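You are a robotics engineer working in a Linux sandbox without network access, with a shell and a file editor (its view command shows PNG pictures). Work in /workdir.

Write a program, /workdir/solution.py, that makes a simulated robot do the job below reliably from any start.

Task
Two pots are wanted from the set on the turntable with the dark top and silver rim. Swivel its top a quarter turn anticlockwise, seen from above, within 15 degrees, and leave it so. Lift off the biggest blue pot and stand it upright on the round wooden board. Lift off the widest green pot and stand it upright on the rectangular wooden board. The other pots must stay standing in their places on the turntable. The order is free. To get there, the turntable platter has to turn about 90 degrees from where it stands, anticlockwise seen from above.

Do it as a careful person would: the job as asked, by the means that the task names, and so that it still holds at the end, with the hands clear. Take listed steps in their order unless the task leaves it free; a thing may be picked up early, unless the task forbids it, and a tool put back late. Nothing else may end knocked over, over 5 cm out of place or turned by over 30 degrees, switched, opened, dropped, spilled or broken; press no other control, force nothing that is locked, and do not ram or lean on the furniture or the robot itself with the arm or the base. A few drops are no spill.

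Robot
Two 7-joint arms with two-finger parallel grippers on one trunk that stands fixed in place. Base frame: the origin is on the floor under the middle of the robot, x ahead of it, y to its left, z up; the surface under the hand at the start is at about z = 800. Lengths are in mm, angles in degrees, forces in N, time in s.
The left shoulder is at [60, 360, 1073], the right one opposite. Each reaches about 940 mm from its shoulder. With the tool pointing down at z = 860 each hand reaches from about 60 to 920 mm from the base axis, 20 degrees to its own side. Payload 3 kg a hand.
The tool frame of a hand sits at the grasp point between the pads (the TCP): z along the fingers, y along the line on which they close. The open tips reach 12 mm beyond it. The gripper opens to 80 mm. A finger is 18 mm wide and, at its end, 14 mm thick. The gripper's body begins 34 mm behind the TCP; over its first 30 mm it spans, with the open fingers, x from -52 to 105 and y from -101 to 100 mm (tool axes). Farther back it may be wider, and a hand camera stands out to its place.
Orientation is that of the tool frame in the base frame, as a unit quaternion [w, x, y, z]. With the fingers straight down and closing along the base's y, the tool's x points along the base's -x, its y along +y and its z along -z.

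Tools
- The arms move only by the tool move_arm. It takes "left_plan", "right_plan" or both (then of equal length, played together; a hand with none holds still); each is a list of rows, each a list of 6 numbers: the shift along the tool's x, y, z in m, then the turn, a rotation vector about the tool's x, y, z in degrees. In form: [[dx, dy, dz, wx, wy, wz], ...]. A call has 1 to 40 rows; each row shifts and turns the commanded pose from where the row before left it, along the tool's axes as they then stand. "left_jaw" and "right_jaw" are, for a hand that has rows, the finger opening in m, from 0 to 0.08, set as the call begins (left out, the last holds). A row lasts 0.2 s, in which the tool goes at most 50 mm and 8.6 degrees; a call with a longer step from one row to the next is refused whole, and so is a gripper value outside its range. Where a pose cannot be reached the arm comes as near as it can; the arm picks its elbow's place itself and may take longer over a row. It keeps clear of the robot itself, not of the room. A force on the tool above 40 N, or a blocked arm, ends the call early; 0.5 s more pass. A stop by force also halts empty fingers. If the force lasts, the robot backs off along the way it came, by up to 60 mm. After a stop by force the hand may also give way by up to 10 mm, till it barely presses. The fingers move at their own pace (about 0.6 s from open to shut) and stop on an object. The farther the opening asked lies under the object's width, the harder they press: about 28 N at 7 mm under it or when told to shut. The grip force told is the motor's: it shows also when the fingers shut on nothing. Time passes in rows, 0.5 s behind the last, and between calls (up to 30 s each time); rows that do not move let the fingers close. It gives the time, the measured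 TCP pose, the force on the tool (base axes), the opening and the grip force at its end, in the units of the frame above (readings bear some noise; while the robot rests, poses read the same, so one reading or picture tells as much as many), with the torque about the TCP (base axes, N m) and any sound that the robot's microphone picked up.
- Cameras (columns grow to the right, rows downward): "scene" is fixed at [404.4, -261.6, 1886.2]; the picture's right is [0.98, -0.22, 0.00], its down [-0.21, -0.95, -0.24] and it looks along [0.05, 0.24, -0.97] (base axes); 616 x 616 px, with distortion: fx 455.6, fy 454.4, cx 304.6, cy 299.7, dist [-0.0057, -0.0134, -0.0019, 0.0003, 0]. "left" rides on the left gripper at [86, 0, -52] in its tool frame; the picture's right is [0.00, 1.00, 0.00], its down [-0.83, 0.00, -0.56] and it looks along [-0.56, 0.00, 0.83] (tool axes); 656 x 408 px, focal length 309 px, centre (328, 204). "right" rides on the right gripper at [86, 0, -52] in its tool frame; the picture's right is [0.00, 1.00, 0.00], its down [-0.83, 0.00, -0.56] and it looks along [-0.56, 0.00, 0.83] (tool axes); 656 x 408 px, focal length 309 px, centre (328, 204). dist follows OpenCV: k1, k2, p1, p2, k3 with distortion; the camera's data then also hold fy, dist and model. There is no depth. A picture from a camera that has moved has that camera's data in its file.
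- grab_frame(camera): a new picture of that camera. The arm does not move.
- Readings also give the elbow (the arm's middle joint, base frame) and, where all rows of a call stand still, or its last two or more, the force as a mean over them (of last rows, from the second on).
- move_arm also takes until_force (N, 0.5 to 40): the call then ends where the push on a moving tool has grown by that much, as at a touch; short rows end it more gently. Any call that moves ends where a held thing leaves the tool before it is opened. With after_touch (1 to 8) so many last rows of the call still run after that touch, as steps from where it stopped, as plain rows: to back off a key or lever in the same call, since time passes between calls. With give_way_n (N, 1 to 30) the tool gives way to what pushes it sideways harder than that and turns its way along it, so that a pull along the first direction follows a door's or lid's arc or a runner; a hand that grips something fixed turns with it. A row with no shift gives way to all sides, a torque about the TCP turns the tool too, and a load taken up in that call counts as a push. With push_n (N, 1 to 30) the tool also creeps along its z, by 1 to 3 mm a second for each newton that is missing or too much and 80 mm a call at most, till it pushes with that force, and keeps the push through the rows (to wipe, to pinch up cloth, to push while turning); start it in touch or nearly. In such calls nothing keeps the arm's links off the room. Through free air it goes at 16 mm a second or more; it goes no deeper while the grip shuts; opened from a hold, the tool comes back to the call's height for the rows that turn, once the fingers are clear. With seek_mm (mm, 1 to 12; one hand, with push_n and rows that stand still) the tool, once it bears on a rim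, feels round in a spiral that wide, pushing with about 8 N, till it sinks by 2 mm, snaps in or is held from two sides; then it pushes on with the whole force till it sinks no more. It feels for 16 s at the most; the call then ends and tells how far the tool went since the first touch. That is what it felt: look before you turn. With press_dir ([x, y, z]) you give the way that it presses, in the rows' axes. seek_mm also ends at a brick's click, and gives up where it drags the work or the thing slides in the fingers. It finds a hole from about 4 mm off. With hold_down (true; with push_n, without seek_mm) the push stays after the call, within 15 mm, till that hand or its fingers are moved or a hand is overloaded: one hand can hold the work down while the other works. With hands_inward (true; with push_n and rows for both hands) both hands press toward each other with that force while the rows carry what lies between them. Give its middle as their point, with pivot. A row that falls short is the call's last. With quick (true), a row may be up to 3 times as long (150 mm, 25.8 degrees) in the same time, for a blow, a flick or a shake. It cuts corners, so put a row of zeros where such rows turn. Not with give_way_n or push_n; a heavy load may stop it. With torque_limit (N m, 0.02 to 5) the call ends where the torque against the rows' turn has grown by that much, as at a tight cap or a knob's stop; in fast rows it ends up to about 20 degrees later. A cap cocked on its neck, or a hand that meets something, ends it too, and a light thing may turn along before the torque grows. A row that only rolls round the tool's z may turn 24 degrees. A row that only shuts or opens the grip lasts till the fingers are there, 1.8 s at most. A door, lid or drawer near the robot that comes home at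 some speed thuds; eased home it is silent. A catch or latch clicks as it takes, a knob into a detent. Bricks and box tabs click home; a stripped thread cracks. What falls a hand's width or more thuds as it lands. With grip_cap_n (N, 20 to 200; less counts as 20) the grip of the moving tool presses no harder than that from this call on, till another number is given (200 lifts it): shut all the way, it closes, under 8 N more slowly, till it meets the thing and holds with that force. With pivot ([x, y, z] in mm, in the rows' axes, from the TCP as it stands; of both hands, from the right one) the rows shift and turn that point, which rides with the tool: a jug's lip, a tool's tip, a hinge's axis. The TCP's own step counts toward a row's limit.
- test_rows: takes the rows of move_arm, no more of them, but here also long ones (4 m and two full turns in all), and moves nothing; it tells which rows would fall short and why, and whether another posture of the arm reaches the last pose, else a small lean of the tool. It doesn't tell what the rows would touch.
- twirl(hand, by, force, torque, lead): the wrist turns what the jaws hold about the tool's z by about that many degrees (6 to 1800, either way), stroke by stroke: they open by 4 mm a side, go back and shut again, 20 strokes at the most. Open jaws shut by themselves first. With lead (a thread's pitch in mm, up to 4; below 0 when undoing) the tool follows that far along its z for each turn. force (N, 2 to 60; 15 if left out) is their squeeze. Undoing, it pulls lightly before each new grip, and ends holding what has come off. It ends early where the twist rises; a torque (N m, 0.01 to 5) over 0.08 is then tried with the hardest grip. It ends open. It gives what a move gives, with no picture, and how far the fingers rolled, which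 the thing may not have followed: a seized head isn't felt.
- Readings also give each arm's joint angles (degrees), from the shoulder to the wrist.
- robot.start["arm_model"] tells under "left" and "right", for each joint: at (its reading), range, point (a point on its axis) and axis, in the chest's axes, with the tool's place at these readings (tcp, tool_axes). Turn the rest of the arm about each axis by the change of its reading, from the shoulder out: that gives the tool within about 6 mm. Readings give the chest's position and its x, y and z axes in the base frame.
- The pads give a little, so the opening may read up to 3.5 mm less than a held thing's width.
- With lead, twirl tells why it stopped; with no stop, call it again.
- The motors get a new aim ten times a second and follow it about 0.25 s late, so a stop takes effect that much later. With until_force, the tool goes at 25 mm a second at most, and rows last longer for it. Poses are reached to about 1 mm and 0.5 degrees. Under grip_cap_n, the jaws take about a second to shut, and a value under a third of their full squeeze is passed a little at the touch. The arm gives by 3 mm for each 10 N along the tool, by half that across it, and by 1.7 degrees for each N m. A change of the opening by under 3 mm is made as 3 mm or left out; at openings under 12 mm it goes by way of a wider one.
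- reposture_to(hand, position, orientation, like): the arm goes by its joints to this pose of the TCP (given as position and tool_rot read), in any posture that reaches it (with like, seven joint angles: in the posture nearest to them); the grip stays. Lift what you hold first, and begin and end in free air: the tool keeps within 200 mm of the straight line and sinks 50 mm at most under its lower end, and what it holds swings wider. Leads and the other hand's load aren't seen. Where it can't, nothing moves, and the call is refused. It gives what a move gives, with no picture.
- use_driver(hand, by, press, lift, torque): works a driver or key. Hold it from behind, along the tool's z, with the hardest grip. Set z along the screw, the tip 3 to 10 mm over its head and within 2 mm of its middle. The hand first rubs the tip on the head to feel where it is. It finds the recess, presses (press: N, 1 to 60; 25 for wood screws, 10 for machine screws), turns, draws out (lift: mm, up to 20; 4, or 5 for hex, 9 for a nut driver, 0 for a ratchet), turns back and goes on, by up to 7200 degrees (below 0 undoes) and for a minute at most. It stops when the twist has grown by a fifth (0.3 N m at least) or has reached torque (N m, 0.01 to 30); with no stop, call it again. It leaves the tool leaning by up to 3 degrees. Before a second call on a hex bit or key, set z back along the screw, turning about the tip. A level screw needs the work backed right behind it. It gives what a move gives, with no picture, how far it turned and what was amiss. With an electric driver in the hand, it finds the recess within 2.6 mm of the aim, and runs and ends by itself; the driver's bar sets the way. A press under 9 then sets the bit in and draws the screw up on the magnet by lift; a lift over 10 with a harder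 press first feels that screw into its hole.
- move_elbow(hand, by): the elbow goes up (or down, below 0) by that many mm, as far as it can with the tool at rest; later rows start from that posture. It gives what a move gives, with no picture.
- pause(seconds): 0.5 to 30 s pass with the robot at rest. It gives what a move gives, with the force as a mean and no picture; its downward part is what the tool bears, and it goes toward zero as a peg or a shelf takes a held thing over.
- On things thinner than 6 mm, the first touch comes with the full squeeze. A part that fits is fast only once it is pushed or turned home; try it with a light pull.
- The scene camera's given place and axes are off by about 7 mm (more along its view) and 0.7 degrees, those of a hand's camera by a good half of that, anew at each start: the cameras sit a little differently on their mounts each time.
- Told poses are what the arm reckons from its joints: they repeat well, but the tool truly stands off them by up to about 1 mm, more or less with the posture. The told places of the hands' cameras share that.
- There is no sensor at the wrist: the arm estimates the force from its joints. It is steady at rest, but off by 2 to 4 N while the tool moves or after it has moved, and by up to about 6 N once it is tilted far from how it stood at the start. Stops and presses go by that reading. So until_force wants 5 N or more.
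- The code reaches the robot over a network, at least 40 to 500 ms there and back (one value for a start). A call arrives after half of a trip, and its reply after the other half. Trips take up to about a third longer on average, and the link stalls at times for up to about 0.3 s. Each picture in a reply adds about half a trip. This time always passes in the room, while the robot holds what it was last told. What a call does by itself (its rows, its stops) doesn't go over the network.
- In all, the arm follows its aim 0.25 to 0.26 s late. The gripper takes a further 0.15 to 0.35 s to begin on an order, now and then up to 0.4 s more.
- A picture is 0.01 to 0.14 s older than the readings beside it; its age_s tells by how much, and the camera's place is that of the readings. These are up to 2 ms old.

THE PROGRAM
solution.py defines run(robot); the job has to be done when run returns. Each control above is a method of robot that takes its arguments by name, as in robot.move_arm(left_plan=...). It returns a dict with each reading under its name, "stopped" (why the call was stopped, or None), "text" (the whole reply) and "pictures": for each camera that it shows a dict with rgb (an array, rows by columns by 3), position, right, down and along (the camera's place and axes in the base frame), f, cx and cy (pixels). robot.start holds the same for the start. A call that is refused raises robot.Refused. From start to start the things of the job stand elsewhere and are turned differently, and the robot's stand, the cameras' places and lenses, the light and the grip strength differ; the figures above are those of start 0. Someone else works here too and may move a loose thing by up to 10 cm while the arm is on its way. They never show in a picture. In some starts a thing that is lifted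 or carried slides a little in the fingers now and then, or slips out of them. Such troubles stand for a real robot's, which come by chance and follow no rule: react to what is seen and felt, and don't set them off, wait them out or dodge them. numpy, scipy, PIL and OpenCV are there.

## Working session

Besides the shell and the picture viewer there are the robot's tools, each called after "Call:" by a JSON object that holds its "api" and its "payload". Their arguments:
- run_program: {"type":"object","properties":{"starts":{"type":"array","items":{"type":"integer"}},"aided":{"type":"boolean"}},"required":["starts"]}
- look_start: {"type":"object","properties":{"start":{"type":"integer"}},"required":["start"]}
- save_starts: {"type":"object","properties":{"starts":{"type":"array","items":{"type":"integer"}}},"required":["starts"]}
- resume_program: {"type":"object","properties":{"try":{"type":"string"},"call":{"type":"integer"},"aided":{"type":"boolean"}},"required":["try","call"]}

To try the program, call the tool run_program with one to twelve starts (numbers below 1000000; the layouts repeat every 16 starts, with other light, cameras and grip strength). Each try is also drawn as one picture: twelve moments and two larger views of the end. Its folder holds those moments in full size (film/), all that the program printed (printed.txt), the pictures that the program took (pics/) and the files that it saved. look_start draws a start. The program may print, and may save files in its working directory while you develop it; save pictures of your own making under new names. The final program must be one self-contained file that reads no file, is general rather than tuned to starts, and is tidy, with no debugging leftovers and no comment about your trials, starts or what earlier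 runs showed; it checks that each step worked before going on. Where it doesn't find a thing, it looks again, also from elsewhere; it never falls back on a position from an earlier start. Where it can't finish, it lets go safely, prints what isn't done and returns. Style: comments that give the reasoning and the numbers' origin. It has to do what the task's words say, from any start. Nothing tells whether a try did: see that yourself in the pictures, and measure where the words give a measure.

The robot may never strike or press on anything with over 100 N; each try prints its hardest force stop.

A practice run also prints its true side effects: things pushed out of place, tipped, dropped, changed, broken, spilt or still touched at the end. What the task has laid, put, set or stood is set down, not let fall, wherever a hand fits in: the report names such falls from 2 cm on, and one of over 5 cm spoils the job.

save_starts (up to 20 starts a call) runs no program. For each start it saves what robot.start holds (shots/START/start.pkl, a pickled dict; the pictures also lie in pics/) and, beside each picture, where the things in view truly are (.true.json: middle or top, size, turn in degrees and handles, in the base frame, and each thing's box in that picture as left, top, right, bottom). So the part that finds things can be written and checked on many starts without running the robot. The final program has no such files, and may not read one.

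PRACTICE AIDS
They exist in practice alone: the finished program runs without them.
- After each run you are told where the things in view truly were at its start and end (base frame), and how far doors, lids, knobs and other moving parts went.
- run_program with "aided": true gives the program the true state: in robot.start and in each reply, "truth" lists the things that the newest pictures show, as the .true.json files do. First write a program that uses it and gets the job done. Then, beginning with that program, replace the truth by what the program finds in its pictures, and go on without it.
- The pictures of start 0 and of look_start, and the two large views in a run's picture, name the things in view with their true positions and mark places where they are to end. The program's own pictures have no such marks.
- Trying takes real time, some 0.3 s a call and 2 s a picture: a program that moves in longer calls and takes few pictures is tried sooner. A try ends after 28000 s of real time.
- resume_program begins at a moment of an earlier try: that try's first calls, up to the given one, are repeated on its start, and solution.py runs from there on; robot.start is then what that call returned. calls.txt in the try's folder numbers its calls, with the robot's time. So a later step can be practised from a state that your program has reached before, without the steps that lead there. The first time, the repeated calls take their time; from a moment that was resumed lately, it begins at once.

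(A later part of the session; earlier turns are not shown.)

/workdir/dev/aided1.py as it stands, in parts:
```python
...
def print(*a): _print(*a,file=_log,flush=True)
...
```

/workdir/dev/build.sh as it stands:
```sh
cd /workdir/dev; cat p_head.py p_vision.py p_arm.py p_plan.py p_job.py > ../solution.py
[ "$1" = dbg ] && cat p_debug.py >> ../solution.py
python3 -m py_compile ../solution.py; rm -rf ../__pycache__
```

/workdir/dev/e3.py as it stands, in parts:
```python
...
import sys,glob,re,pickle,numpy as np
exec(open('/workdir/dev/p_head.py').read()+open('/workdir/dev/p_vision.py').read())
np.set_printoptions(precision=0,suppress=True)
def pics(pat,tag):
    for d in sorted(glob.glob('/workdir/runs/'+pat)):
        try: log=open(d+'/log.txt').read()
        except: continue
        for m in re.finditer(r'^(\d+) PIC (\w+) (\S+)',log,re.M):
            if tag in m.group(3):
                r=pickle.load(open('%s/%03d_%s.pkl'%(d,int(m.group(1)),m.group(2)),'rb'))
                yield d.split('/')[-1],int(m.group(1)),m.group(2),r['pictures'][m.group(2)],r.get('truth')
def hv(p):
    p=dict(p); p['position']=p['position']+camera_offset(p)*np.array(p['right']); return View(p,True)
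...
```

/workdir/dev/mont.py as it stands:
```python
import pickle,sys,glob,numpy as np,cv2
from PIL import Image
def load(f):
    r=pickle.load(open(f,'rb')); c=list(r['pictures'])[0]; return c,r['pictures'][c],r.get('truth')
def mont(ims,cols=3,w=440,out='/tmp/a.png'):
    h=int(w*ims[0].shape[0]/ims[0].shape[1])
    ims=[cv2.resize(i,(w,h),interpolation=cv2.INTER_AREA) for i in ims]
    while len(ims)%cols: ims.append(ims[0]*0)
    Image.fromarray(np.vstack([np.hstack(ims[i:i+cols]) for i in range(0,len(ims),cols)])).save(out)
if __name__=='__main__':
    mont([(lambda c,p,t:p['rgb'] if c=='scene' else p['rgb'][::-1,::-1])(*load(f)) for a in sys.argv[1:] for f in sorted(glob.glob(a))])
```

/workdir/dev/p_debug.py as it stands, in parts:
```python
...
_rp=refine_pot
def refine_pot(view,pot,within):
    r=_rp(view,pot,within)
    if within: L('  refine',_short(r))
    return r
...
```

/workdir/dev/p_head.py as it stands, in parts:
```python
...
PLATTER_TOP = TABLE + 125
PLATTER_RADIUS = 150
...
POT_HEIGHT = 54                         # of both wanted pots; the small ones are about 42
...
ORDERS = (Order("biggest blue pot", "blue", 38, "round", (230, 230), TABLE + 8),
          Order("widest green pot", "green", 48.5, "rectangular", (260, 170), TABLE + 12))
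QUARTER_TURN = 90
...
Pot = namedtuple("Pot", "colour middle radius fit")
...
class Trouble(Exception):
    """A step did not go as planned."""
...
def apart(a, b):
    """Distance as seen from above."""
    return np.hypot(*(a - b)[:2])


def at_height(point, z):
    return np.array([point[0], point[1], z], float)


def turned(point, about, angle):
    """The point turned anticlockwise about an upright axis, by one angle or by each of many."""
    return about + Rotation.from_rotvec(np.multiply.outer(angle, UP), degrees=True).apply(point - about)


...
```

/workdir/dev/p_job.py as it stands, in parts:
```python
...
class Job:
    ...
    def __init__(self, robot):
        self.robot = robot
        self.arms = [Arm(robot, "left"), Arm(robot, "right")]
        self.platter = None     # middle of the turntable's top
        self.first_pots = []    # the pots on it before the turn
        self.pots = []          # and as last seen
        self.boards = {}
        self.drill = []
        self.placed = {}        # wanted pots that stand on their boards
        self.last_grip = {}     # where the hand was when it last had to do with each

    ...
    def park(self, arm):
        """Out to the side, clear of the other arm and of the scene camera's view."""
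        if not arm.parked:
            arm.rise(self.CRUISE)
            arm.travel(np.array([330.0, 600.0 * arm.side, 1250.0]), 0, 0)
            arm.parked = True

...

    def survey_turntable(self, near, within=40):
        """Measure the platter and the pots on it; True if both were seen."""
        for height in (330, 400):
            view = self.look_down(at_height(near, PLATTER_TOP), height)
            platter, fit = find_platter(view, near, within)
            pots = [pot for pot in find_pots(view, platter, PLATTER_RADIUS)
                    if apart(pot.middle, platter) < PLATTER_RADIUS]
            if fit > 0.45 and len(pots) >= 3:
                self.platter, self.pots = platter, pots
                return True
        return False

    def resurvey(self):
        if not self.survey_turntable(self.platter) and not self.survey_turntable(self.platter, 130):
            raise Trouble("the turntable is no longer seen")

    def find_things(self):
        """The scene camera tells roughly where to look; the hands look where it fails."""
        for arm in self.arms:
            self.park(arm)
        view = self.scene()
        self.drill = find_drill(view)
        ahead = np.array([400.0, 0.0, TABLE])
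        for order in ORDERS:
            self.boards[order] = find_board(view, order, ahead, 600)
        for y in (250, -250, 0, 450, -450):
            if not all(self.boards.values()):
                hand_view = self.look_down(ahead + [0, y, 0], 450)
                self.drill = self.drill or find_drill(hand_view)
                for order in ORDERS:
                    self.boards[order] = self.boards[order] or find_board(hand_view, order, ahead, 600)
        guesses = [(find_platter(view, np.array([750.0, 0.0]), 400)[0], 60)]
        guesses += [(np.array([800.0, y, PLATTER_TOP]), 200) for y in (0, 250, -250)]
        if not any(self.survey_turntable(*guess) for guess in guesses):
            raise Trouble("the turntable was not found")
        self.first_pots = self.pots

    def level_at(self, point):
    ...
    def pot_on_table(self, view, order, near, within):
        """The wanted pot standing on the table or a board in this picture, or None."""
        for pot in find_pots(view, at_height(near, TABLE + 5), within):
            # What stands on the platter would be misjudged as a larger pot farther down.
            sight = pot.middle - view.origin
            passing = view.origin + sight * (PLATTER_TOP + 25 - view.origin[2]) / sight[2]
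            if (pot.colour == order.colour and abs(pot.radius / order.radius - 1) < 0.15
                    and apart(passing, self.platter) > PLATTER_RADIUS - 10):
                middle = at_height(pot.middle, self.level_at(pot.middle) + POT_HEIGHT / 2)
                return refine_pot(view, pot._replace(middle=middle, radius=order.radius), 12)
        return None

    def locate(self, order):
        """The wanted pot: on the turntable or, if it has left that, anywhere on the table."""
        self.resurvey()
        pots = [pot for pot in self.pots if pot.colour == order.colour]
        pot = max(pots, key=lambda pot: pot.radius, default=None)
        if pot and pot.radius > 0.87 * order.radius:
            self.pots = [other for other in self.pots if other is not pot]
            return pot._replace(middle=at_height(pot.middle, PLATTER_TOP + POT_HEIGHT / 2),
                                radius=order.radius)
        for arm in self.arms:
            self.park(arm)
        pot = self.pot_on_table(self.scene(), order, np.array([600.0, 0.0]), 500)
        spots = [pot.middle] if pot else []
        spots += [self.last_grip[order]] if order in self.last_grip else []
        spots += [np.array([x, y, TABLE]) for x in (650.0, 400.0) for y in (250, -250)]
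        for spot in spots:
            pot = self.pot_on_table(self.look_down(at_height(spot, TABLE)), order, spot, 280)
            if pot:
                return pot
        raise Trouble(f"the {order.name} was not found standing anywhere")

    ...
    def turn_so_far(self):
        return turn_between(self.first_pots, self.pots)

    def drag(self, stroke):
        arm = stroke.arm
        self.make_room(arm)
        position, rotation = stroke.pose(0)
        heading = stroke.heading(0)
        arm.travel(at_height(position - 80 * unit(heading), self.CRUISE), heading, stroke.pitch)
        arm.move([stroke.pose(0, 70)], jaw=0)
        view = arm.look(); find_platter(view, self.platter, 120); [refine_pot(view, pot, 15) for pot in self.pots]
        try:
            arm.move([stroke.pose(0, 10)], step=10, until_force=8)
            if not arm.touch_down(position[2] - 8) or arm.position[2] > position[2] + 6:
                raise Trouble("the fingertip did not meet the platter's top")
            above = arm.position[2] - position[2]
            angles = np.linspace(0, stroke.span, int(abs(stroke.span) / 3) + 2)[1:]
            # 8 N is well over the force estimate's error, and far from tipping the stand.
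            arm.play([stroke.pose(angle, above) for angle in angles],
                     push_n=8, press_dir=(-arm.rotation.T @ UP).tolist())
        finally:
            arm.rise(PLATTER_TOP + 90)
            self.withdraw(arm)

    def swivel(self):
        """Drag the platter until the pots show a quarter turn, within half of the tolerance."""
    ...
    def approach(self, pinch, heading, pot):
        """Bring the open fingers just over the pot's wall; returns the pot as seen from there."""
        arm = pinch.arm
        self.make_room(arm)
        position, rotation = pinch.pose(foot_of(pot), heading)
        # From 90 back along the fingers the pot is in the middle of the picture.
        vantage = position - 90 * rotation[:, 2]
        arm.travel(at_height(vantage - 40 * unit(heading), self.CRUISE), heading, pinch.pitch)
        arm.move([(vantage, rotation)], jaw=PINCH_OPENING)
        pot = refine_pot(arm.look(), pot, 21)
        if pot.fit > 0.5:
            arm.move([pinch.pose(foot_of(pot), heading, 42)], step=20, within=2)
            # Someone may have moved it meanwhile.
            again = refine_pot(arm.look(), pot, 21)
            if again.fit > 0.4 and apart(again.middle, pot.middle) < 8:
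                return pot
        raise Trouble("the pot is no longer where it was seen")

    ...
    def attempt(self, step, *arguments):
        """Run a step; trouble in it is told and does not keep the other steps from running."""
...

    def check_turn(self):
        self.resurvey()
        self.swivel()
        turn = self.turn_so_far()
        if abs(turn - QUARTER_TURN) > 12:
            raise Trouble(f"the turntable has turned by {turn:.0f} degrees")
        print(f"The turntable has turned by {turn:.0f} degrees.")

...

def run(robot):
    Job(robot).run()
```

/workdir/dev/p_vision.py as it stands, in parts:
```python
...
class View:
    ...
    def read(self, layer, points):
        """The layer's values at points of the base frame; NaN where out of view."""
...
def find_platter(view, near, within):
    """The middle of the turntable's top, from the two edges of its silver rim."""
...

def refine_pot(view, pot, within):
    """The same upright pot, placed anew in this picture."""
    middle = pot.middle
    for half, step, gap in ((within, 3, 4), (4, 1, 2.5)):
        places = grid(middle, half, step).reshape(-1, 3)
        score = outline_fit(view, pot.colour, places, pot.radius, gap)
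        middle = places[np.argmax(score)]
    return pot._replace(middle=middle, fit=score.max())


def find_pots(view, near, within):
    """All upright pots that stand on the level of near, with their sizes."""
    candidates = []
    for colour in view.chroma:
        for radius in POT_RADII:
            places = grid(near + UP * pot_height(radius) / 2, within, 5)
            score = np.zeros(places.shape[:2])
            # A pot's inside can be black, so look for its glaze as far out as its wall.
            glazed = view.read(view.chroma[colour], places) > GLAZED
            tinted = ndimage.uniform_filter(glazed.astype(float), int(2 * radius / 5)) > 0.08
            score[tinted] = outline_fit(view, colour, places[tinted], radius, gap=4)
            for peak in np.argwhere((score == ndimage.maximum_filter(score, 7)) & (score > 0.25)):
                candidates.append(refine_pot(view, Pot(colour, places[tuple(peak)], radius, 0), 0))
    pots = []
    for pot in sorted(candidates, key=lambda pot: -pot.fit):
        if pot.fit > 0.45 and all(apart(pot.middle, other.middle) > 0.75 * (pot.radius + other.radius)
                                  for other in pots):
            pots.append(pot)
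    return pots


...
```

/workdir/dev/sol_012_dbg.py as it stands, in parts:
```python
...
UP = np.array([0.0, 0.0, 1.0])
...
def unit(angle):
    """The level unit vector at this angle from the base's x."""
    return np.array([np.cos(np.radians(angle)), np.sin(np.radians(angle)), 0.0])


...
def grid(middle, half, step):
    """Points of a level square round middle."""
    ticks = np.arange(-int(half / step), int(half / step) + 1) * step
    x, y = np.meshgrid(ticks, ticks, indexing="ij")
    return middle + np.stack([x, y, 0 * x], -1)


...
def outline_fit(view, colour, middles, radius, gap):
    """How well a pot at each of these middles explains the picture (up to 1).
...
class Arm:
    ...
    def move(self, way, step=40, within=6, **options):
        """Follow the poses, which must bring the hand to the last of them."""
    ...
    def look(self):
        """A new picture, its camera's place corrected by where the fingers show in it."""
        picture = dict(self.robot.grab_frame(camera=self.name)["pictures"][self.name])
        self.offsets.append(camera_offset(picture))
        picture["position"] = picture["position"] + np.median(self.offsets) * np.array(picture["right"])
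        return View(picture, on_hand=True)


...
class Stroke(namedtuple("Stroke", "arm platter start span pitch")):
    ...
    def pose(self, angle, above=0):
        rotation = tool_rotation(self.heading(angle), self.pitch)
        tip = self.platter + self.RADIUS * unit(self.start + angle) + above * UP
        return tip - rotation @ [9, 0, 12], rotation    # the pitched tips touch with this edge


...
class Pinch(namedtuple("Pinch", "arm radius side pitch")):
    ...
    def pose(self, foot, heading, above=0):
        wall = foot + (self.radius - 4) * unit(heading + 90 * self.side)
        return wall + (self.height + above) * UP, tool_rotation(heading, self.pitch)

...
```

View /tmp/a.png

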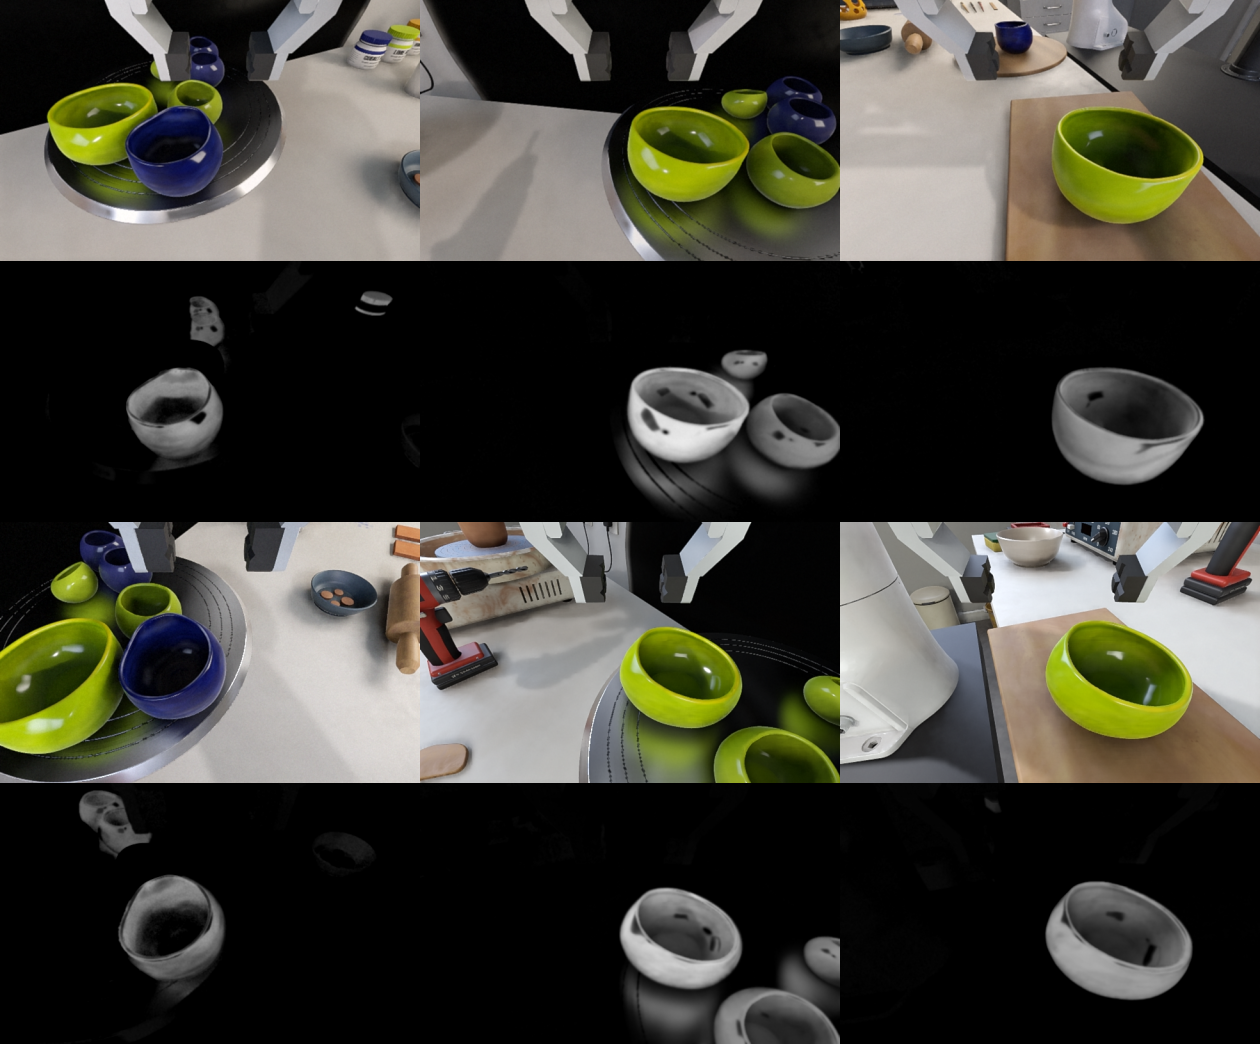

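```bash
cd /workdir; cat > /tmp/t.py <<'E'
import sys; sys.path.insert(0,'/workdir/dev')
from e3 import *; from mont import load
S=[]
for f in sorted(glob.glob('runs/006*/*_pre.pkl')+glob.glob('runs/006*/*_above.pkl')+glob.glob('runs/006*/*_left.pkl')):
    c,p,t=load(f); S.append((f,p,t))
S+=[(d,p,t) for d,n,c,p,t in pics('00[78]*','take')]
def ref(v,col,r,m,gaps):
    for half,step,g in ((21,3,(5,)),(5,1,gaps)):
        pl=grid(m,half,step).reshape(-1,3); sc=np.mean([outline_fit(v,col,pl,r,x) for x in g],0); m=pl[np.argmax(sc)]
    return m,sc.max()
R={}
rng=np.random.default_rng(0)
for f,p,t in S:
    v=hv(p); o=np.array(p['position']); al=np.array(p['along'])
    c=[(np.linalg.norm(np.array(x['centre'])-(o+130*al)),x) for x in t if x['name'] in('large round pot','wide round pot')]
    if not c: continue
    x=min(c,key=lambda a:a[0])[1]; m=np.array(x['centre'],float)
    if x['tilt']>2 or np.linalg.norm(m-o)>260: continue
    col,r=('blue',38) if x['name'][0]=='l' else ('green',48.5)
    rt=np.array(p['right']); fw=np.cross(UP,rt)
    off=55*unit(rng.uniform(0,360))
    for gaps in ((2.5,),(4,),(2.5,5),(3,6),(2,4,6)):
        e,s=ref(v,col,r,m+[4,-5,0],gaps); _,s2=ref(v,col,r,m+off,gaps)
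        R.setdefault((col,gaps),[]).append(((e-m)@rt,(e-m)@fw,s,s2))
for k,a in sorted(R.items()):
    a=np.array(a); print(k,len(a),'lat %.1f/%.1f'%(a[:,0].std(),abs(a[:,0]).max()),'dep %.1f %.1f/%.1f'%(a[:,1].mean(),a[:,1].std(),abs(a[:,1]).max()),'fit',np.round(np.sort(a[:,2])[:3],2).tolist(),'%.2f'%np.median(a[:,2]),'false',np.round(np.sort(a[:,3])[-3:],2).tolist())
c,p,t=load('runs/008_start24/062_left.pkl')
E
python3 /tmp/t.py
```

```text
('blue', (2, 4, 6)) 32 lat 1.1/3.1 dep -0.2 2.4/6.0 fit [0.6, 0.74, 0.81] 0.91 false [0.32, 0.33, 0.36]
('blue', (2.5,)) 32 lat 1.1/3.1 dep -0.3 2.5/6.0 fit [0.55, 0.68, 0.77] 0.89 false [0.27, 0.31, 0.32]
('blue', (2.5, 5)) 32 lat 1.2/3.1 dep -0.3 2.4/5.0 fit [0.61, 0.74, 0.82] 0.92 false [0.31, 0.34, 0.35]
('blue', (3, 6)) 32 lat 1.2/3.1 dep -0.6 2.7/6.0 fit [0.64, 0.78, 0.86] 0.94 false [0.34, 0.34, 0.42]
('blue', (4,)) 32 lat 1.7/4.0 dep -1.1 3.1/7.0 fit [0.67, 0.81, 0.87] 0.96 false [0.34, 0.36, 0.42]
('green', (2, 4, 6)) 34 lat 1.9/4.5 dep -0.5 3.1/6.3 fit [0.15, 0.49, 0.53] 0.77 false [0.4, 0.4, 0.4]
('green', (2.5,)) 34 lat 2.2/4.8 dep -0.6 3.1/6.3 fit [0.17, 0.5, 0.53] 0.72 false [0.33, 0.34, 0.39]
('green', (2.5, 5)) 34 lat 2.2/4.8 dep -0.7 2.9/6.1 fit [0.15, 0.5, 0.54] 0.77 false [0.4, 0.4, 0.4]
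('green', (3, 6)) 34 lat 2.1/4.5 dep -1.1 3.2/8.4 fit [0.15, 0.51, 0.56] 0.81 false [0.42, 0.44, 0.45]
('green', (4,)) 34 lat 2.3/5.3 dep -0.8 3.5/8.7 fit [0.19, 0.53, 0.58] 0.81 false [0.43, 0.44, 0.46]
```

```bash
cd /workdir; cat >> /tmp/t.py <<'E'
ims=[]
for f,p,t in S:
    v=hv(p); o=np.array(p['position']); al=np.array(p['along'])
    c=[(np.linalg.norm(np.array(x['centre'])-(o+130*al)),x) for x in t if x['name'] in('large round pot','wide round pot')]
    if not c: continue
    x=min(c,key=lambda a:a[0])[1]; m=np.array(x['centre'],float)
    if x['tilt']>2 or np.linalg.norm(m-o)>260: continue
    col,r=('blue',38) if x['name'][0]=='l' else ('green',48.5)
    e,s=ref(v,col,r,m+[4,-5,0],(2,4,6))
    if s<0.66: print(f,col,round(s,2),e-m); ims.append(p['rgb'][::-1,::-1])
from mont import mont; mont(ims,4,330)
E
python3 /tmp/t.py | tail -n +11
```

```text
runs/006_start12/20_left.pkl green 0.49 [-3.  5.  0.]
runs/006_start13/20_left.pkl green 0.15 [-2.  7.  0.]
runs/006_start14/20_left.pkl green 0.56 [ 4. -2.  0.]
runs/006_start15/11_left.pkl blue 0.6 [0. 4. 0.]
runs/006_start2/20_left.pkl green 0.57 [-2.  3.  0.]
runs/006_start3/20_left.pkl green 0.56 [0. 3. 0.]
runs/006_start5/20_left.pkl green 0.53 [ 2. -3.  0.]
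runs/006_start6/20_left.pkl green 0.61 [ 0. -1.  0.]
```

View /tmp/a.png

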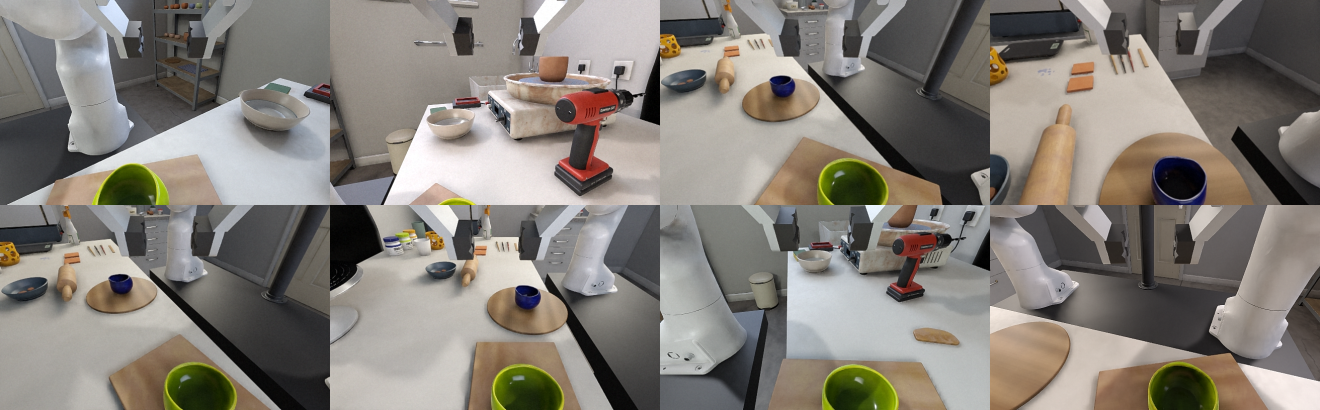

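```bash
cd /workdir; python3 - <<'E'
p='dev/p_vision.py'; s=open(p).read()
i=s.index('def refine_pot'); j=s.index('def find_pots')
s=s[:i]+'''def refine_pot(view, pot, within, gaps=(2, 4, 6)):
    """The same upright pot, placed anew in this picture.

    Thrown pots are a few mm out of round, so the outline is tried at several widths.
    """
    middle = pot.middle
    for half, step, widths in ((within, 3, (5,)), (5, 1, gaps)):
        places = grid(middle, half, step).reshape(-1, 3)
        score = np.mean([outline_fit(view, pot.colour, places, pot.radius, gap) for gap in widths], 0)
        middle = places[np.argmax(score)]
    return pot._replace(middle=middle, fit=score.max())


'''+s[j:]
s=s.replace('''                candidates.append(refine_pot(view, Pot(colour, places[tuple(peak)], radius, 0), 0))
''','''                # A narrow outline tells neighbouring sizes apart.
                candidates.append(refine_pot(view, Pot(colour, places[tuple(peak)], radius, 0), 0, (2.5,)))
''')
open(p,'w').write(s)

p='dev/p_job.py'; s=open(p).read()
s=s.replace('''        arm.move([stroke.pose(0, 70)], jaw=0)
        view = arm.look(); find_platter(view, self.platter, 120); [refine_pot(view, pot, 15) for pot in self.pots]
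        try:
''','''        try:
            arm.move([stroke.pose(0, 70)], jaw=0)
            view = arm.look()
            # From so low the pots hide each other, so two of them will do.
            if sum(refine_pot(view, pot, 15).fit > 0.45 for pot in self.pots) < 2:
                raise Trouble("the turntable is no longer where it was seen")
''')
s=s.replace('again.fit > 0.4 and','again.fit > 0.45 and')
i=s.index('    def check_turn'); j=s.index('def run(robot)')
s=s[:i]+'''    def check_turntable(self):
        """Lifting a pot can nudge the platter, so its turn is measured and mended once more."""
        self.resurvey()
        self.swivel()
        turn = self.turn_so_far()
        if abs(turn - QUARTER_TURN) > 12:   # the task's 15 less this measurement's error
            raise Trouble(f"the turntable has turned by {turn:.0f} degrees")
        print(f"The turntable has turned by {turn:.0f} degrees.")
        for pot in self.first_pots:
            if not any(is_wanted(pot, order) for order in ORDERS):
                place = self.platter + turned(pot.middle, self.first_platter, turn) - self.first_platter
                if all(apart(place, other.middle) > 25 for other in self.pots):
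                    raise Trouble(f"a small {pot.colour} pot is not seen in its place")

    def run(self):
        if self.attempt(self.find_things):
            # The turn comes first: it brings the wanted pots toward the robot.
            self.attempt(self.swivel)
            delivered = [order for order in ORDERS if self.attempt(self.deliver, order)]
            # A second look, since each must still stand there when the other is done.
            for order in delivered:
                if self.attempt(self.deliver, order):
                    print(f"The {order.name} stands on the {order.board} board.")
            self.attempt(self.check_turntable)
        for arm in self.arms:
            self.attempt(self.park, arm)


'''+s[j:]
s=s.replace("        self.first_pots = self.pots\n","        self.first_platter, self.first_pots = self.platter, self.pots\n")
s=s.replace('''        self.first_pots = []    # the pots on it before the turn
        self.pots = []          # and as last seen
''','''        self.pots = []          # the pots on it, as last seen
        self.first_platter, self.first_pots = None, []      # the same before the turn
''')
i=s.index('    def locate'); j=s.index('        for arm in self.arms:\n            self.park(arm)\n        pot = self.pot_on_table')
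s=s[:i]+'''    def locate(self, order):
        """The wanted pot: on the turntable or, if it has left that, anywhere on the table."""
        for arm in (None, *self.arms):
            self.resurvey(arm)
            pot = max((pot for pot in self.pots if is_wanted(pot, order)),
                      key=lambda pot: pot.radius, default=None)
            if pot:
                self.pots = [other for other in self.pots if other is not pot]
                return pot._replace(middle=at_height(pot.middle, PLATTER_TOP + POT_HEIGHT / 2),
                                    radius=order.radius)
'''+s[j:]
s=s.replace('def survey_turntable(self, near, within=40):','def survey_turntable(self, near, within, arm=None):').replace('at_height(near, PLATTER_TOP), height)','at_height(near, PLATTER_TOP), height, arm)')
s=s.replace('''    def resurvey(self):
        if not self.survey_turntable(self.platter) and not self.survey_turntable(self.platter, 130):
''','''    def resurvey(self, arm=None):
        if not any(self.survey_turntable(self.platter, within, arm) for within in (40, 130)):
''')
s=s.replace('''            if (pot.colour == order.colour and abs(pot.radius / order.radius - 1) < 0.15
                    and apart(passing, self.platter) > PLATTER_RADIUS - 10):
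''','''            if is_wanted(pot, order) and apart(passing, self.platter) > PLATTER_RADIUS - 10:
''')
open(p,'w').write(s)
p='dev/p_head.py'; s=open(p).read()
s=s.rstrip()+'''


def is_wanted(pot, order):
    """Its colour, and its size to within one of the sizes tried."""
    return pot.colour == order.colour and abs(pot.radius / order.radius - 1) < 0.15


'''
open(p,'w').write(s)
p='dev/p_debug.py'; s=open(p).read()
s=s.replace("def refine_pot(view,pot,within):\n    r=_rp(view,pot,within)","def refine_pot(view,pot,within,*a):\n    r=_rp(view,pot,within,*a)")
open(p,'w').write(s)
E
bash dev/build.sh dbg; python3 dev/e3.py '008*' | grep -o "[0-9] [0-9] b.*" | awk '$1!=$2' 
```

```text
(no output)
```

Call:
{"api": "run_program", "payload": {"starts": [19,20,21,25,26,27,30,39]}}

```text
start 19: the program ran to its end; ended at 205 s after 99 calls; force stops 0; side effects: none; picture: runs/013_start19/film.png
truly, at the start (base frame, mm): turntable platter middle [880.0, 0.0, 919.0], turned to -0.0 degrees (shut 0.0, open 90.0); large round pot middle [907.0, 104.0, 952.0], turned -98.0 degrees; wooden bat middle [343.0, -104.0, 804.0], turned 86.0 degrees; wide round pot middle [953.0, 33.0, 952.0], turned -98.0 degrees; clay board top [390.0, 170.0, 812.0], turned -92.0 degrees; drill clutch ring middle [663.0, 409.0, 958.0], turned to 320.4 degrees (shut 0.0, open 320.0); drill chuck with its bit middle [700.0, 415.0, 958.0], turned to 0.0 degrees (shut 0.0, open 90.0); cordless drill middle [608.0, 399.0, 893.0], turned 10.0 degrees; wooden rib middle [580.0, 223.0, 803.0], turned -20.0 degrees; rolling pin middle [535.0, -340.0, 828.0], turned -90.0 degrees; scrap dish middle [650.0, -330.0, 818.0], turned -90.0 degrees; cut-out clay disc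 middle [650.0, -310.0, 809.0], turned -90.0 degrees; cut-out clay disc middle [630.0, -330.0, 809.0], turned -90.0 degrees; small round pot middle [799.0, -74.0, 946.0], turned -98.0 degrees; cut-out clay disc middle [670.0, -330.0, 809.0], turned -90.0 degrees; cut-out clay disc middle [650.0, -350.0, 809.0], turned -90.0 degrees
truly, at the end (base frame, mm): turntable platter middle [880.0, 0.0, 919.0], turned to 87.7 degrees (shut 0.0, open 90.0); large round pot middle [350.0, -108.0, 835.0], turned -73.0 degrees; wooden bat middle [343.0, -104.0, 804.0], turned 86.0 degrees; wide round pot middle [392.0, 153.0, 839.0], turned -96.0 degrees; clay board top [390.0, 170.0, 812.0], turned -92.0 degrees; water bowl middle [370.0, 680.0, 831.0], turned -90.0 degrees; wheel speed dial middle [520.0, 622.0, 854.0], turned to 0.0 degrees (shut 0.0, open 240.0)
truly, parts that move: turntable platter turns from 0 (shut) to 90 (open) degrees: -0 at the start, -0.1 to 90.4 on the way, 87.7 at the end; drill clutch ring turns from 0 (shut) to 320 (open) degrees: 320.4 at the start, 320.4 to 320.4 on the way, 320.4 at the end; drill chuck with its bit turns from 0 (shut) to 90 (open) degrees: 0 at the start, 0 to 0 on the way, 0 at the end; wheel speed dial turns from 0 (shut) to 240 (open) degrees: 0 at the start, 0 to 0 on the way, 0 at the end; drill direction selector slides from -4 (shut) to 4 (open) mm: 4 at the start, 4 to 4 on the way, 4 at the end; drill trigger slides from 0 (shut) to 8 (open) mm: -0 at the start, -0 to -0 on the way, -0 at the end
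The biggest blue pot stands on the round board.
The widest green pot stands on the rectangular board.
The turntable has turned by 88 degrees.

start 20: the program ran to its end; ended at 187 s after 100 calls; force stops 0; side effects: none; picture: runs/013_start20/film.png
truly, at the start (base frame, mm): turntable platter middle [830.0, 0.0, 919.0], turned to -0.0 degrees (shut 0.0, open 90.0); large round pot middle [857.0, 104.0, 952.0], turned -98.0 degrees; wooden bat middle [307.0, -239.0, 804.0], turned 1.0 degrees; wide round pot middle [903.0, 33.0, 952.0], turned -98.0 degrees; clay board top [289.0, 154.0, 812.0], turned 90.0 degrees; drill clutch ring middle [613.0, 409.0, 958.0], turned to 320.4 degrees (shut 0.0, open 320.0); rolling pin middle [485.0, -340.0, 828.0], turned -90.0 degrees; small round pot middle [749.0, -74.0, 946.0], turned -98.0 degrees; scrap dish middle [600.0, -330.0, 818.0], turned -90.0 degrees; cut-out clay disc middle [600.0, -310.0, 809.0], turned -90.0 degrees; drill direction selector middle [568.0, 405.0, 932.0], slid to 4.0 (shut -4.0, open 4.0); cut-out clay disc middle [580.0, -330.0, 809.0], turned -90.0 degrees; cut-out clay disc middle [620.0, -330.0, 809.0], turned -90.0 degrees; cut-out clay disc middle [600.0, -350.0, 809.0], turned -90.0 degrees; drill chuck with its bit middle [650.0, 415.0, 958.0], turned to 0.0 degrees (shut 0.0, open 90.0); drill trigger middle [587.0, 404.0, 915.0], slid to -0.0 (shut 0.0, open 8.0)
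truly, at the end (base frame, mm): turntable platter middle [830.0, 0.0, 919.0], turned to 90.1 degrees (shut 0.0, open 90.0); large round pot middle [310.0, -233.0, 835.0], turned -41.0 degrees; wooden bat middle [307.0, -239.0, 804.0], turned 1.0 degrees; wide round pot middle [290.0, 149.0, 839.0], turned -2.0 degrees; clay board top [289.0, 154.0, 812.0], turned 90.0 degrees; wheel speed dial middle [470.0, 622.0, 854.0], turned to 0.0 degrees (shut 0.0, open 240.0); water bowl middle [320.0, 680.0, 831.0], turned -90.0 degrees; drill direction selector middle [568.0, 405.0, 932.0], slid to 4.0 (shut -4.0, open 4.0)
truly, parts that move: turntable platter turns from 0 (shut) to 90 (open) degrees: -0 at the start, -0.1 to 90.6 on the way, 90.1 at the end; drill clutch ring turns from 0 (shut) to 320 (open) degrees: 320.4 at the start, 320.4 to 320.4 on the way, 320.4 at the end; drill direction selector slides from -4 (shut) to 4 (open) mm: 4 at the start, 4 to 4 on the way, 4 at the end; drill chuck with its bit turns from 0 (shut) to 90 (open) degrees: 0 at the start, 0 to 0 on the way, 0 at the end; drill trigger slides from 0 (shut) to 8 (open) mm: -0 at the start, -0 to -0 on the way, -0 at the end; wheel speed dial turns from 0 (shut) to 240 (open) degrees: 0 at the start, 0 to 0 on the way, 0 at the end
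The biggest blue pot stands on the round board.
The widest green pot stands on the rectangular board.
The turntable has turned by 90 degrees.

start 21: the program ran to its end; ended at 188 s after 98 calls; force stops 0; side effects: none; picture: runs/013_start21/film.png
truly, at the start (base frame, mm): turntable platter middle [880.0, 0.0, 919.0], turned to -0.0 degrees (shut 0.0, open 90.0); large round pot middle [907.0, 104.0, 952.0], turned -98.0 degrees; wooden bat middle [347.0, -184.0, 804.0], turned 170.0 degrees; wide round pot middle [953.0, 33.0, 952.0], turned -98.0 degrees; clay board top [353.0, 109.0, 812.0], turned 165.0 degrees; drill clutch ring middle [663.0, 408.0, 958.0], turned to 320.4 degrees (shut 0.0, open 320.0); drill chuck with its bit middle [700.0, 415.0, 958.0], turned to 0.0 degrees (shut 0.0, open 90.0); drill direction selector middle [618.0, 404.0, 932.0], slid to 4.0 (shut -4.0, open 4.0); cordless drill middle [608.0, 399.0, 893.0], turned 10.0 degrees; rolling pin middle [535.0, -340.0, 828.0], turned -90.0 degrees; cut-out clay disc middle [630.0, -330.0, 809.0], turned -90.0 degrees; cut-out clay disc middle [650.0, -310.0, 809.0], turned -90.0 degrees; wooden rib middle [580.0, 222.0, 803.0], turned -20.0 degrees; scrap dish middle [650.0, -330.0, 818.0], turned -90.0 degrees; cut-out clay disc middle [650.0, -350.0, 809.0], turned -90.0 degrees; cut-out clay disc middle [670.0, -330.0, 809.0], turned -90.0 degrees
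truly, at the end (base frame, mm): turntable platter middle [880.0, 0.0, 919.0], turned to 88.8 degrees (shut 0.0, open 90.0); large round pot middle [347.0, -184.0, 835.0], turned -116.0 degrees; wooden bat middle [347.0, -184.0, 804.0], turned 170.0 degrees; wide round pot middle [350.0, 102.0, 839.0], turned -90.0 degrees; clay board top [353.0, 109.0, 812.0], turned 165.0 degrees
truly, parts that move: turntable platter turns from 0 (shut) to 90 (open) degrees: -0 at the start, -0 to 89.2 on the way, 88.8 at the end; drill clutch ring turns from 0 (shut) to 320 (open) degrees: 320.4 at the start, 320.4 to 320.4 on the way, 320.4 at the end; drill chuck with its bit turns from 0 (shut) to 90 (open) degrees: 0 at the start, 0 to 0 on the way, 0 at the end; drill direction selector slides from -4 (shut) to 4 (open) mm: 4 at the start, 4 to 4 on the way, 4 at the end; wheel speed dial turns from 0 (shut) to 240 (open) degrees: 0 at the start, 0 to 0 on the way, 0 at the end
The biggest blue pot stands on the round board.
The widest green pot stands on the rectangular board.
The turntable has turned by 90 degrees.

start 25: the program ran to its end; ended at 210 s after 101 calls; force stops 0; side effects: none; picture: runs/013_start25/film.png
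truly, at the start (base frame, mm): turntable platter middle [830.0, -50.0, 919.0], turned to -0.0 degrees (shut 0.0, open 90.0); large round pot middle [857.0, 54.0, 952.0], turned -98.0 degrees; wooden bat middle [314.0, -177.0, 804.0], turned 176.0 degrees; wide round pot middle [903.0, -17.0, 952.0], turned -98.0 degrees; clay board top [311.0, 263.0, 812.0], turned -158.0 degrees; drill clutch ring middle [613.0, 359.0, 958.0], turned to 320.4 degrees (shut 0.0, open 320.0); drill chuck with its bit middle [650.0, 365.0, 958.0], turned to 0.0 degrees (shut 0.0, open 90.0); cordless drill middle [558.0, 349.0, 893.0], turned 10.0 degrees; small round pot middle [749.0, -124.0, 946.0], turned -98.0 degrees; rolling pin middle [485.0, -390.0, 828.0], turned -90.0 degrees; small round pot middle [768.0, -72.0, 946.0], turned -98.0 degrees; cut-out clay disc middle [600.0, -360.0, 809.0], turned -90.0 degrees; cut-out clay disc middle [580.0, -380.0, 809.0], turned -90.0 degrees; scrap dish middle [600.0, -380.0, 818.0], turned -90.0 degrees; slant-mouthed pot middle [808.0, -119.0, 943.0], turned -98.0 degrees; cut-out clay disc middle [620.0, -380.0, 809.0], turned -90.0 degrees
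truly, at the end (base frame, mm): turntable platter middle [830.0, -50.0, 919.0], turned to 91.1 degrees (shut 0.0, open 90.0); large round pot middle [314.0, -173.0, 835.0], turned -23.0 degrees; wooden bat middle [314.0, -177.0, 804.0], turned 176.0 degrees; wide round pot middle [318.0, 265.0, 839.0], turned 22.0 degrees; clay board top [311.0, 263.0, 812.0], turned -158.0 degrees; wheel speed dial middle [470.0, 572.0, 854.0], turned to 0.0 degrees (shut 0.0, open 240.0); water bowl middle [320.0, 630.0, 831.0], turned -90.0 degrees
truly, parts that move: turntable platter turns from 0 (shut) to 90 (open) degrees: -0 at the start, -0 to 91.6 on the way, 91.1 at the end; drill clutch ring turns from 0 (shut) to 320 (open) degrees: 320.4 at the start, 320.4 to 320.4 on the way, 320.4 at the end; drill chuck with its bit turns from 0 (shut) to 90 (open) degrees: 0 at the start, 0 to 0 on the way, 0 at the end; wheel speed dial turns from 0 (shut) to 240 (open) degrees: 0 at the start, 0 to 0 on the way, 0 at the end; wheel direction switch slides from 0 (shut) to 12 (open) mm: -0 at the start, -0 to -0 on the way, -0 at the end; drill direction selector slides from -4 (shut) to 4 (open) mm: 4 at the start, 4 to 4 on the way, 4 at the end; drill trigger slides from 0 (shut) to 8 (open) mm: -0 at the start, -0 to -0 on the way, -0 at the end
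The biggest blue pot stands on the round board.
The widest green pot stands on the rectangular board.
The turntable has turned by 94 degrees.

start 26: the program ran to its end; ended at 180 s after 98 calls; force stops 0; side effects: none; picture: runs/013_start26/film.png
truly, at the start (base frame, mm): turntable platter middle [830.0, 0.0, 919.0], turned to -0.0 degrees (shut 0.0, open 90.0); large round pot middle [857.0, 104.0, 952.0], turned -98.0 degrees; wooden bat middle [312.0, -208.0, 804.0], turned -177.0 degrees; wide round pot middle [936.0, -16.0, 952.0], turned 117.0 degrees; clay board top [360.0, 203.0, 812.0], turned 98.0 degrees; drill clutch ring middle [613.0, 409.0, 958.0], turned to 320.4 degrees (shut 0.0, open 320.0); drill direction selector middle [568.0, 405.0, 932.0], slid to 4.0 (shut -4.0, open 4.0); drill chuck with its bit middle [650.0, 415.0, 958.0], turned to 0.0 degrees (shut 0.0, open 90.0); cordless drill middle [558.0, 399.0, 893.0], turned 10.0 degrees; wooden rib middle [530.0, 223.0, 803.0], turned -20.0 degrees; rolling pin middle [485.0, -340.0, 828.0], turned -90.0 degrees; small round pot middle [749.0, -74.0, 946.0], turned -98.0 degrees; cut-out clay disc middle [600.0, -310.0, 809.0], turned -90.0 degrees; cut-out clay disc middle [580.0, -330.0, 809.0], turned -90.0 degrees; clay board middle [360.0, 203.0, 806.0], turned 100.0 degrees; scrap dish middle [600.0, -330.0, 818.0], turned -90.0 degrees
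truly, at the end (base frame, mm): turntable platter middle [830.0, 0.0, 919.0], turned to 89.6 degrees (shut 0.0, open 90.0); large round pot middle [310.0, -205.0, 835.0], turned -46.0 degrees; wooden bat middle [312.0, -208.0, 804.0], turned -177.0 degrees; wide round pot middle [369.0, 205.0, 839.0], turned 90.0 degrees; clay board top [360.0, 203.0, 812.0], turned 98.0 degrees; wheel speed dial middle [470.0, 622.0, 854.0], turned to 0.0 degrees (shut 0.0, open 240.0); water bowl middle [320.0, 680.0, 831.0], turned -90.0 degrees
truly, parts that move: turntable platter turns from 0 (shut) to 90 (open) degrees: -0 at the start, -0 to 90.7 on the way, 89.6 at the end; drill clutch ring turns from 0 (shut) to 320 (open) degrees: 320.4 at the start, 320.4 to 320.4 on the way, 320.4 at the end; drill direction selector slides from -4 (shut) to 4 (open) mm: 4 at the start, 4 to 4 on the way, 4 at the end; drill chuck with its bit turns from 0 (shut) to 90 (open) degrees: 0 at the start, 0 to 0 on the way, 0 at the end; wheel speed dial turns from 0 (shut) to 240 (open) degrees: 0 at the start, 0 to 0 on the way, 0 at the end; drill trigger slides from 0 (shut) to 8 (open) mm: -0 at the start, -0 to -0 on the way, -0 at the end
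The biggest blue pot stands on the round board.
The widest green pot stands on the rectangular board.
The turntable has turned by 91 degrees.

start 27: the program ran to its end; ended at 204 s after 99 calls; force stops 0; side effects: none; picture: runs/013_start27/film.png
truly, at the start (base frame, mm): turntable platter middle [830.0, 50.0, 919.0], turned to -0.0 degrees (shut 0.0, open 90.0); large round pot middle [857.0, 154.0, 952.0], turned -98.0 degrees; wooden bat middle [312.0, -156.0, 804.0], turned -172.0 degrees; wide round pot middle [916.0, 20.0, 952.0], turned 86.0 degrees; clay board top [321.0, 166.0, 812.0], turned 100.0 degrees; drill clutch ring middle [613.0, 458.0, 958.0], turned to 320.4 degrees (shut 0.0, open 320.0); drill chuck with its bit middle [650.0, 465.0, 958.0], turned to 0.0 degrees (shut 0.0, open 90.0); cordless drill middle [558.0, 449.0, 893.0], turned 10.0 degrees; small round pot middle [749.0, -24.0, 946.0], turned -98.0 degrees; rolling pin middle [485.0, -290.0, 828.0], turned -90.0 degrees; small round pot middle [768.0, 27.0, 946.0], turned -98.0 degrees; cut-out clay disc middle [600.0, -260.0, 809.0], turned -90.0 degrees; scrap dish middle [600.0, -280.0, 818.0], turned -90.0 degrees; cut-out clay disc middle [580.0, -280.0, 809.0], turned -90.0 degrees; wooden rib middle [530.0, 272.0, 803.0], turned -20.0 degrees; slant-mouthed pot middle [808.0, -19.0, 943.0], turned -98.0 degrees
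truly, at the end (base frame, mm): turntable platter middle [830.0, 50.0, 919.0], turned to 90.3 degrees (shut 0.0, open 90.0); large round pot middle [310.0, -153.0, 835.0], turned -56.0 degrees; wooden bat middle [312.0, -156.0, 804.0], turned -172.0 degrees; wide round pot middle [322.0, 165.0, 839.0], turned 47.0 degrees; clay board top [321.0, 166.0, 812.0], turned 100.0 degrees; water spray bottle trigger middle [429.0, -901.0, 980.0], turned to -0.0 degrees (shut 0.0, open 20.0); drill clutch ring middle [613.0, 458.0, 958.0], turned to 320.4 degrees (shut 0.0, open 320.0)
truly, parts that move: turntable platter turns from 0 (shut) to 90 (open) degrees: -0 at the start, -0.1 to 91.7 on the way, 90.3 at the end; drill clutch ring turns from 0 (shut) to 320 (open) degrees: 320.4 at the start, 320.4 to 320.4 on the way, 320.4 at the end; drill chuck with its bit turns from 0 (shut) to 90 (open) degrees: 0 at the start, 0 to 0 on the way, 0 at the end; drill direction selector slides from -4 (shut) to 4 (open) mm: 4 at the start, 4 to 4 on the way, 4 at the end; wheel speed dial turns from 0 (shut) to 240 (open) degrees: 0 at the start, 0 to 0 on the way, 0 at the end; drill trigger slides from 0 (shut) to 8 (open) mm: -0 at the start, -0 to -0 on the way, -0 at the end; water spray bottle trigger turns from 0 (shut) to 20 (open) degrees: -0 at the start, -0 to -0 on the way, -0 at the end
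The biggest blue pot stands on the round board.
The widest green pot stands on the rectangular board.
The turntable has turned by 91 degrees.

start 30: the program ran to its end; ended at 213 s after 99 calls; force stops 0; side effects: none; picture: runs/013_start30/film.png
truly, at the start (base frame, mm): turntable platter middle [880.0, 0.0, 919.0], turned to -0.0 degrees (shut 0.0, open 90.0); large round pot middle [907.0, 104.0, 952.0], turned -98.0 degrees; wooden bat middle [380.0, -130.0, 804.0], turned -90.0 degrees; wide round pot middle [953.0, 33.0, 952.0], turned -98.0 degrees; clay board top [359.0, 213.0, 812.0], turned -52.0 degrees; small round pot middle [799.0, -74.0, 946.0], turned -98.0 degrees; small round pot middle [818.0, -22.0, 946.0], turned -98.0 degrees; slant-mouthed pot middle [858.0, -69.0, 943.0], turned -98.0 degrees; drill direction selector middle [618.0, 405.0, 932.0], slid to 4.0 (shut -4.0, open 4.0); drill clutch ring middle [663.0, 409.0, 958.0], turned to 320.4 degrees (shut 0.0, open 320.0); cut-out clay disc middle [650.0, -310.0, 809.0], turned -90.0 degrees; scrap dish middle [650.0, -330.0, 818.0], turned -90.0 degrees; rolling pin middle [535.0, -340.0, 828.0], turned -90.0 degrees; cut-out clay disc middle [630.0, -330.0, 809.0], turned -90.0 degrees; cut-out clay disc middle [670.0, -330.0, 809.0], turned -90.0 degrees; cut-out clay disc middle [650.0, -350.0, 809.0], turned -90.0 degrees
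truly, at the end (base frame, mm): turntable platter middle [880.0, 0.0, 919.0], turned to 90.7 degrees (shut 0.0, open 90.0); large round pot middle [380.0, -132.0, 835.0], turned -81.0 degrees; wooden bat middle [380.0, -130.0, 804.0], turned -90.0 degrees; wide round pot middle [360.0, 210.0, 839.0], turned -119.0 degrees; clay board top [359.0, 213.0, 812.0], turned -52.0 degrees; water bowl middle [370.0, 680.0, 831.0], turned -90.0 degrees; wheel speed dial middle [520.0, 622.0, 854.0], turned to 0.0 degrees (shut 0.0, open 240.0)
truly, parts that move: turntable platter turns from 0 (shut) to 90 (open) degrees: -0 at the start, -0 to 92.5 on the way, 90.7 at the end; drill direction selector slides from -4 (shut) to 4 (open) mm: 4 at the start, 4 to 4 on the way, 4 at the end; drill clutch ring turns from 0 (shut) to 320 (open) degrees: 320.4 at the start, 320.4 to 320.4 on the way, 320.4 at the end; wheel speed dial turns from 0 (shut) to 240 (open) degrees: 0 at the start, 0 to 0 on the way, 0 at the end; drill chuck with its bit turns from 0 (shut) to 90 (open) degrees: 0 at the start, 0 to 0 on the way, 0 at the end; drill trigger slides from 0 (shut) to 8 (open) mm: -0 at the start, -0 to -0 on the way, -0 at the end
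The biggest blue pot stands on the round board.
The widest green pot stands on the rectangular board.
The turntable has turned by 90 degrees.

start 39: the program ran to its end; ended at 173 s after 97 calls; force stops 0; side effects: none; picture: runs/013_start39/film.png
truly, at the start (base frame, mm): turntable platter middle [880.0, 50.0, 919.0], turned to -0.0 degrees (shut 0.0, open 90.0); large round pot middle [907.0, 154.0, 952.0], turned -98.0 degrees; wooden bat middle [364.0, 41.0, 804.0], turned 109.0 degrees; wide round pot middle [953.0, 83.0, 952.0], turned -98.0 degrees; clay board top [378.0, 433.0, 812.0], turned 170.0 degrees; small round pot middle [799.0, -24.0, 946.0], turned -98.0 degrees; slant-mouthed pot middle [858.0, -19.0, 943.0], turned -98.0 degrees; small round pot middle [818.0, 27.0, 946.0], turned -98.0 degrees; cut-out clay disc middle [650.0, -260.0, 809.0], turned -90.0 degrees; scrap dish middle [650.0, -280.0, 818.0], turned -90.0 degrees; cut-out clay disc middle [670.0, -280.0, 809.0], turned -90.0 degrees; cut-out clay disc middle [630.0, -280.0, 809.0], turned -90.0 degrees; cut-out clay disc middle [650.0, -300.0, 809.0], turned -90.0 degrees; rolling pin middle [535.0, -290.0, 828.0], turned -90.0 degrees; drill direction selector middle [618.0, 454.0, 932.0], slid to 4.0 (shut -4.0, open 4.0); drill clutch ring middle [663.0, 458.0, 958.0], turned to 320.4 degrees (shut 0.0, open 320.0)
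truly, at the end (base frame, mm): turntable platter middle [880.0, 50.0, 919.0], turned to 86.1 degrees (shut 0.0, open 90.0); large round pot middle [362.0, 42.0, 835.0], turned -72.0 degrees; wooden bat middle [364.0, 41.0, 804.0], turned 109.0 degrees; wide round pot middle [375.0, 425.0, 839.0], turned -130.0 degrees; clay board top [378.0, 433.0, 812.0], turned 170.0 degrees; water spray bottle trigger middle [479.0, -901.0, 980.0], turned to -0.0 degrees (shut 0.0, open 20.0); wheel speed dial middle [520.0, 672.0, 854.0], turned to 0.0 degrees (shut 0.0, open 240.0); water bowl middle [370.0, 730.0, 831.0], turned -90.0 degrees
truly, parts that move: turntable platter turns from 0 (shut) to 90 (open) degrees: -0 at the start, -0 to 89.7 on the way, 86.1 at the end; drill direction selector slides from -4 (shut) to 4 (open) mm: 4 at the start, 4 to 4 on the way, 4 at the end; drill clutch ring turns from 0 (shut) to 320 (open) degrees: 320.4 at the start, 320.4 to 320.4 on the way, 320.4 at the end; wheel speed dial turns from 0 (shut) to 240 (open) degrees: 0 at the start, 0 to 0 on the way, 0 at the end; drill chuck with its bit turns from 0 (shut) to 90 (open) degrees: 0 at the start, 0 to 0 on the way, 0 at the end; wheel head turns from 0 (shut) to 90 (open) degrees: -0 at the start, -0 to -0 on the way, -0 at the end; water spray bottle trigger turns from 0 (shut) to 20 (open) degrees: -0 at the start, -0 to -0 on the way, -0 at the end
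The biggest blue pot stands on the round board.
The widest green pot stands on the rectangular board.
The turntable has turned by 87 degrees.
```

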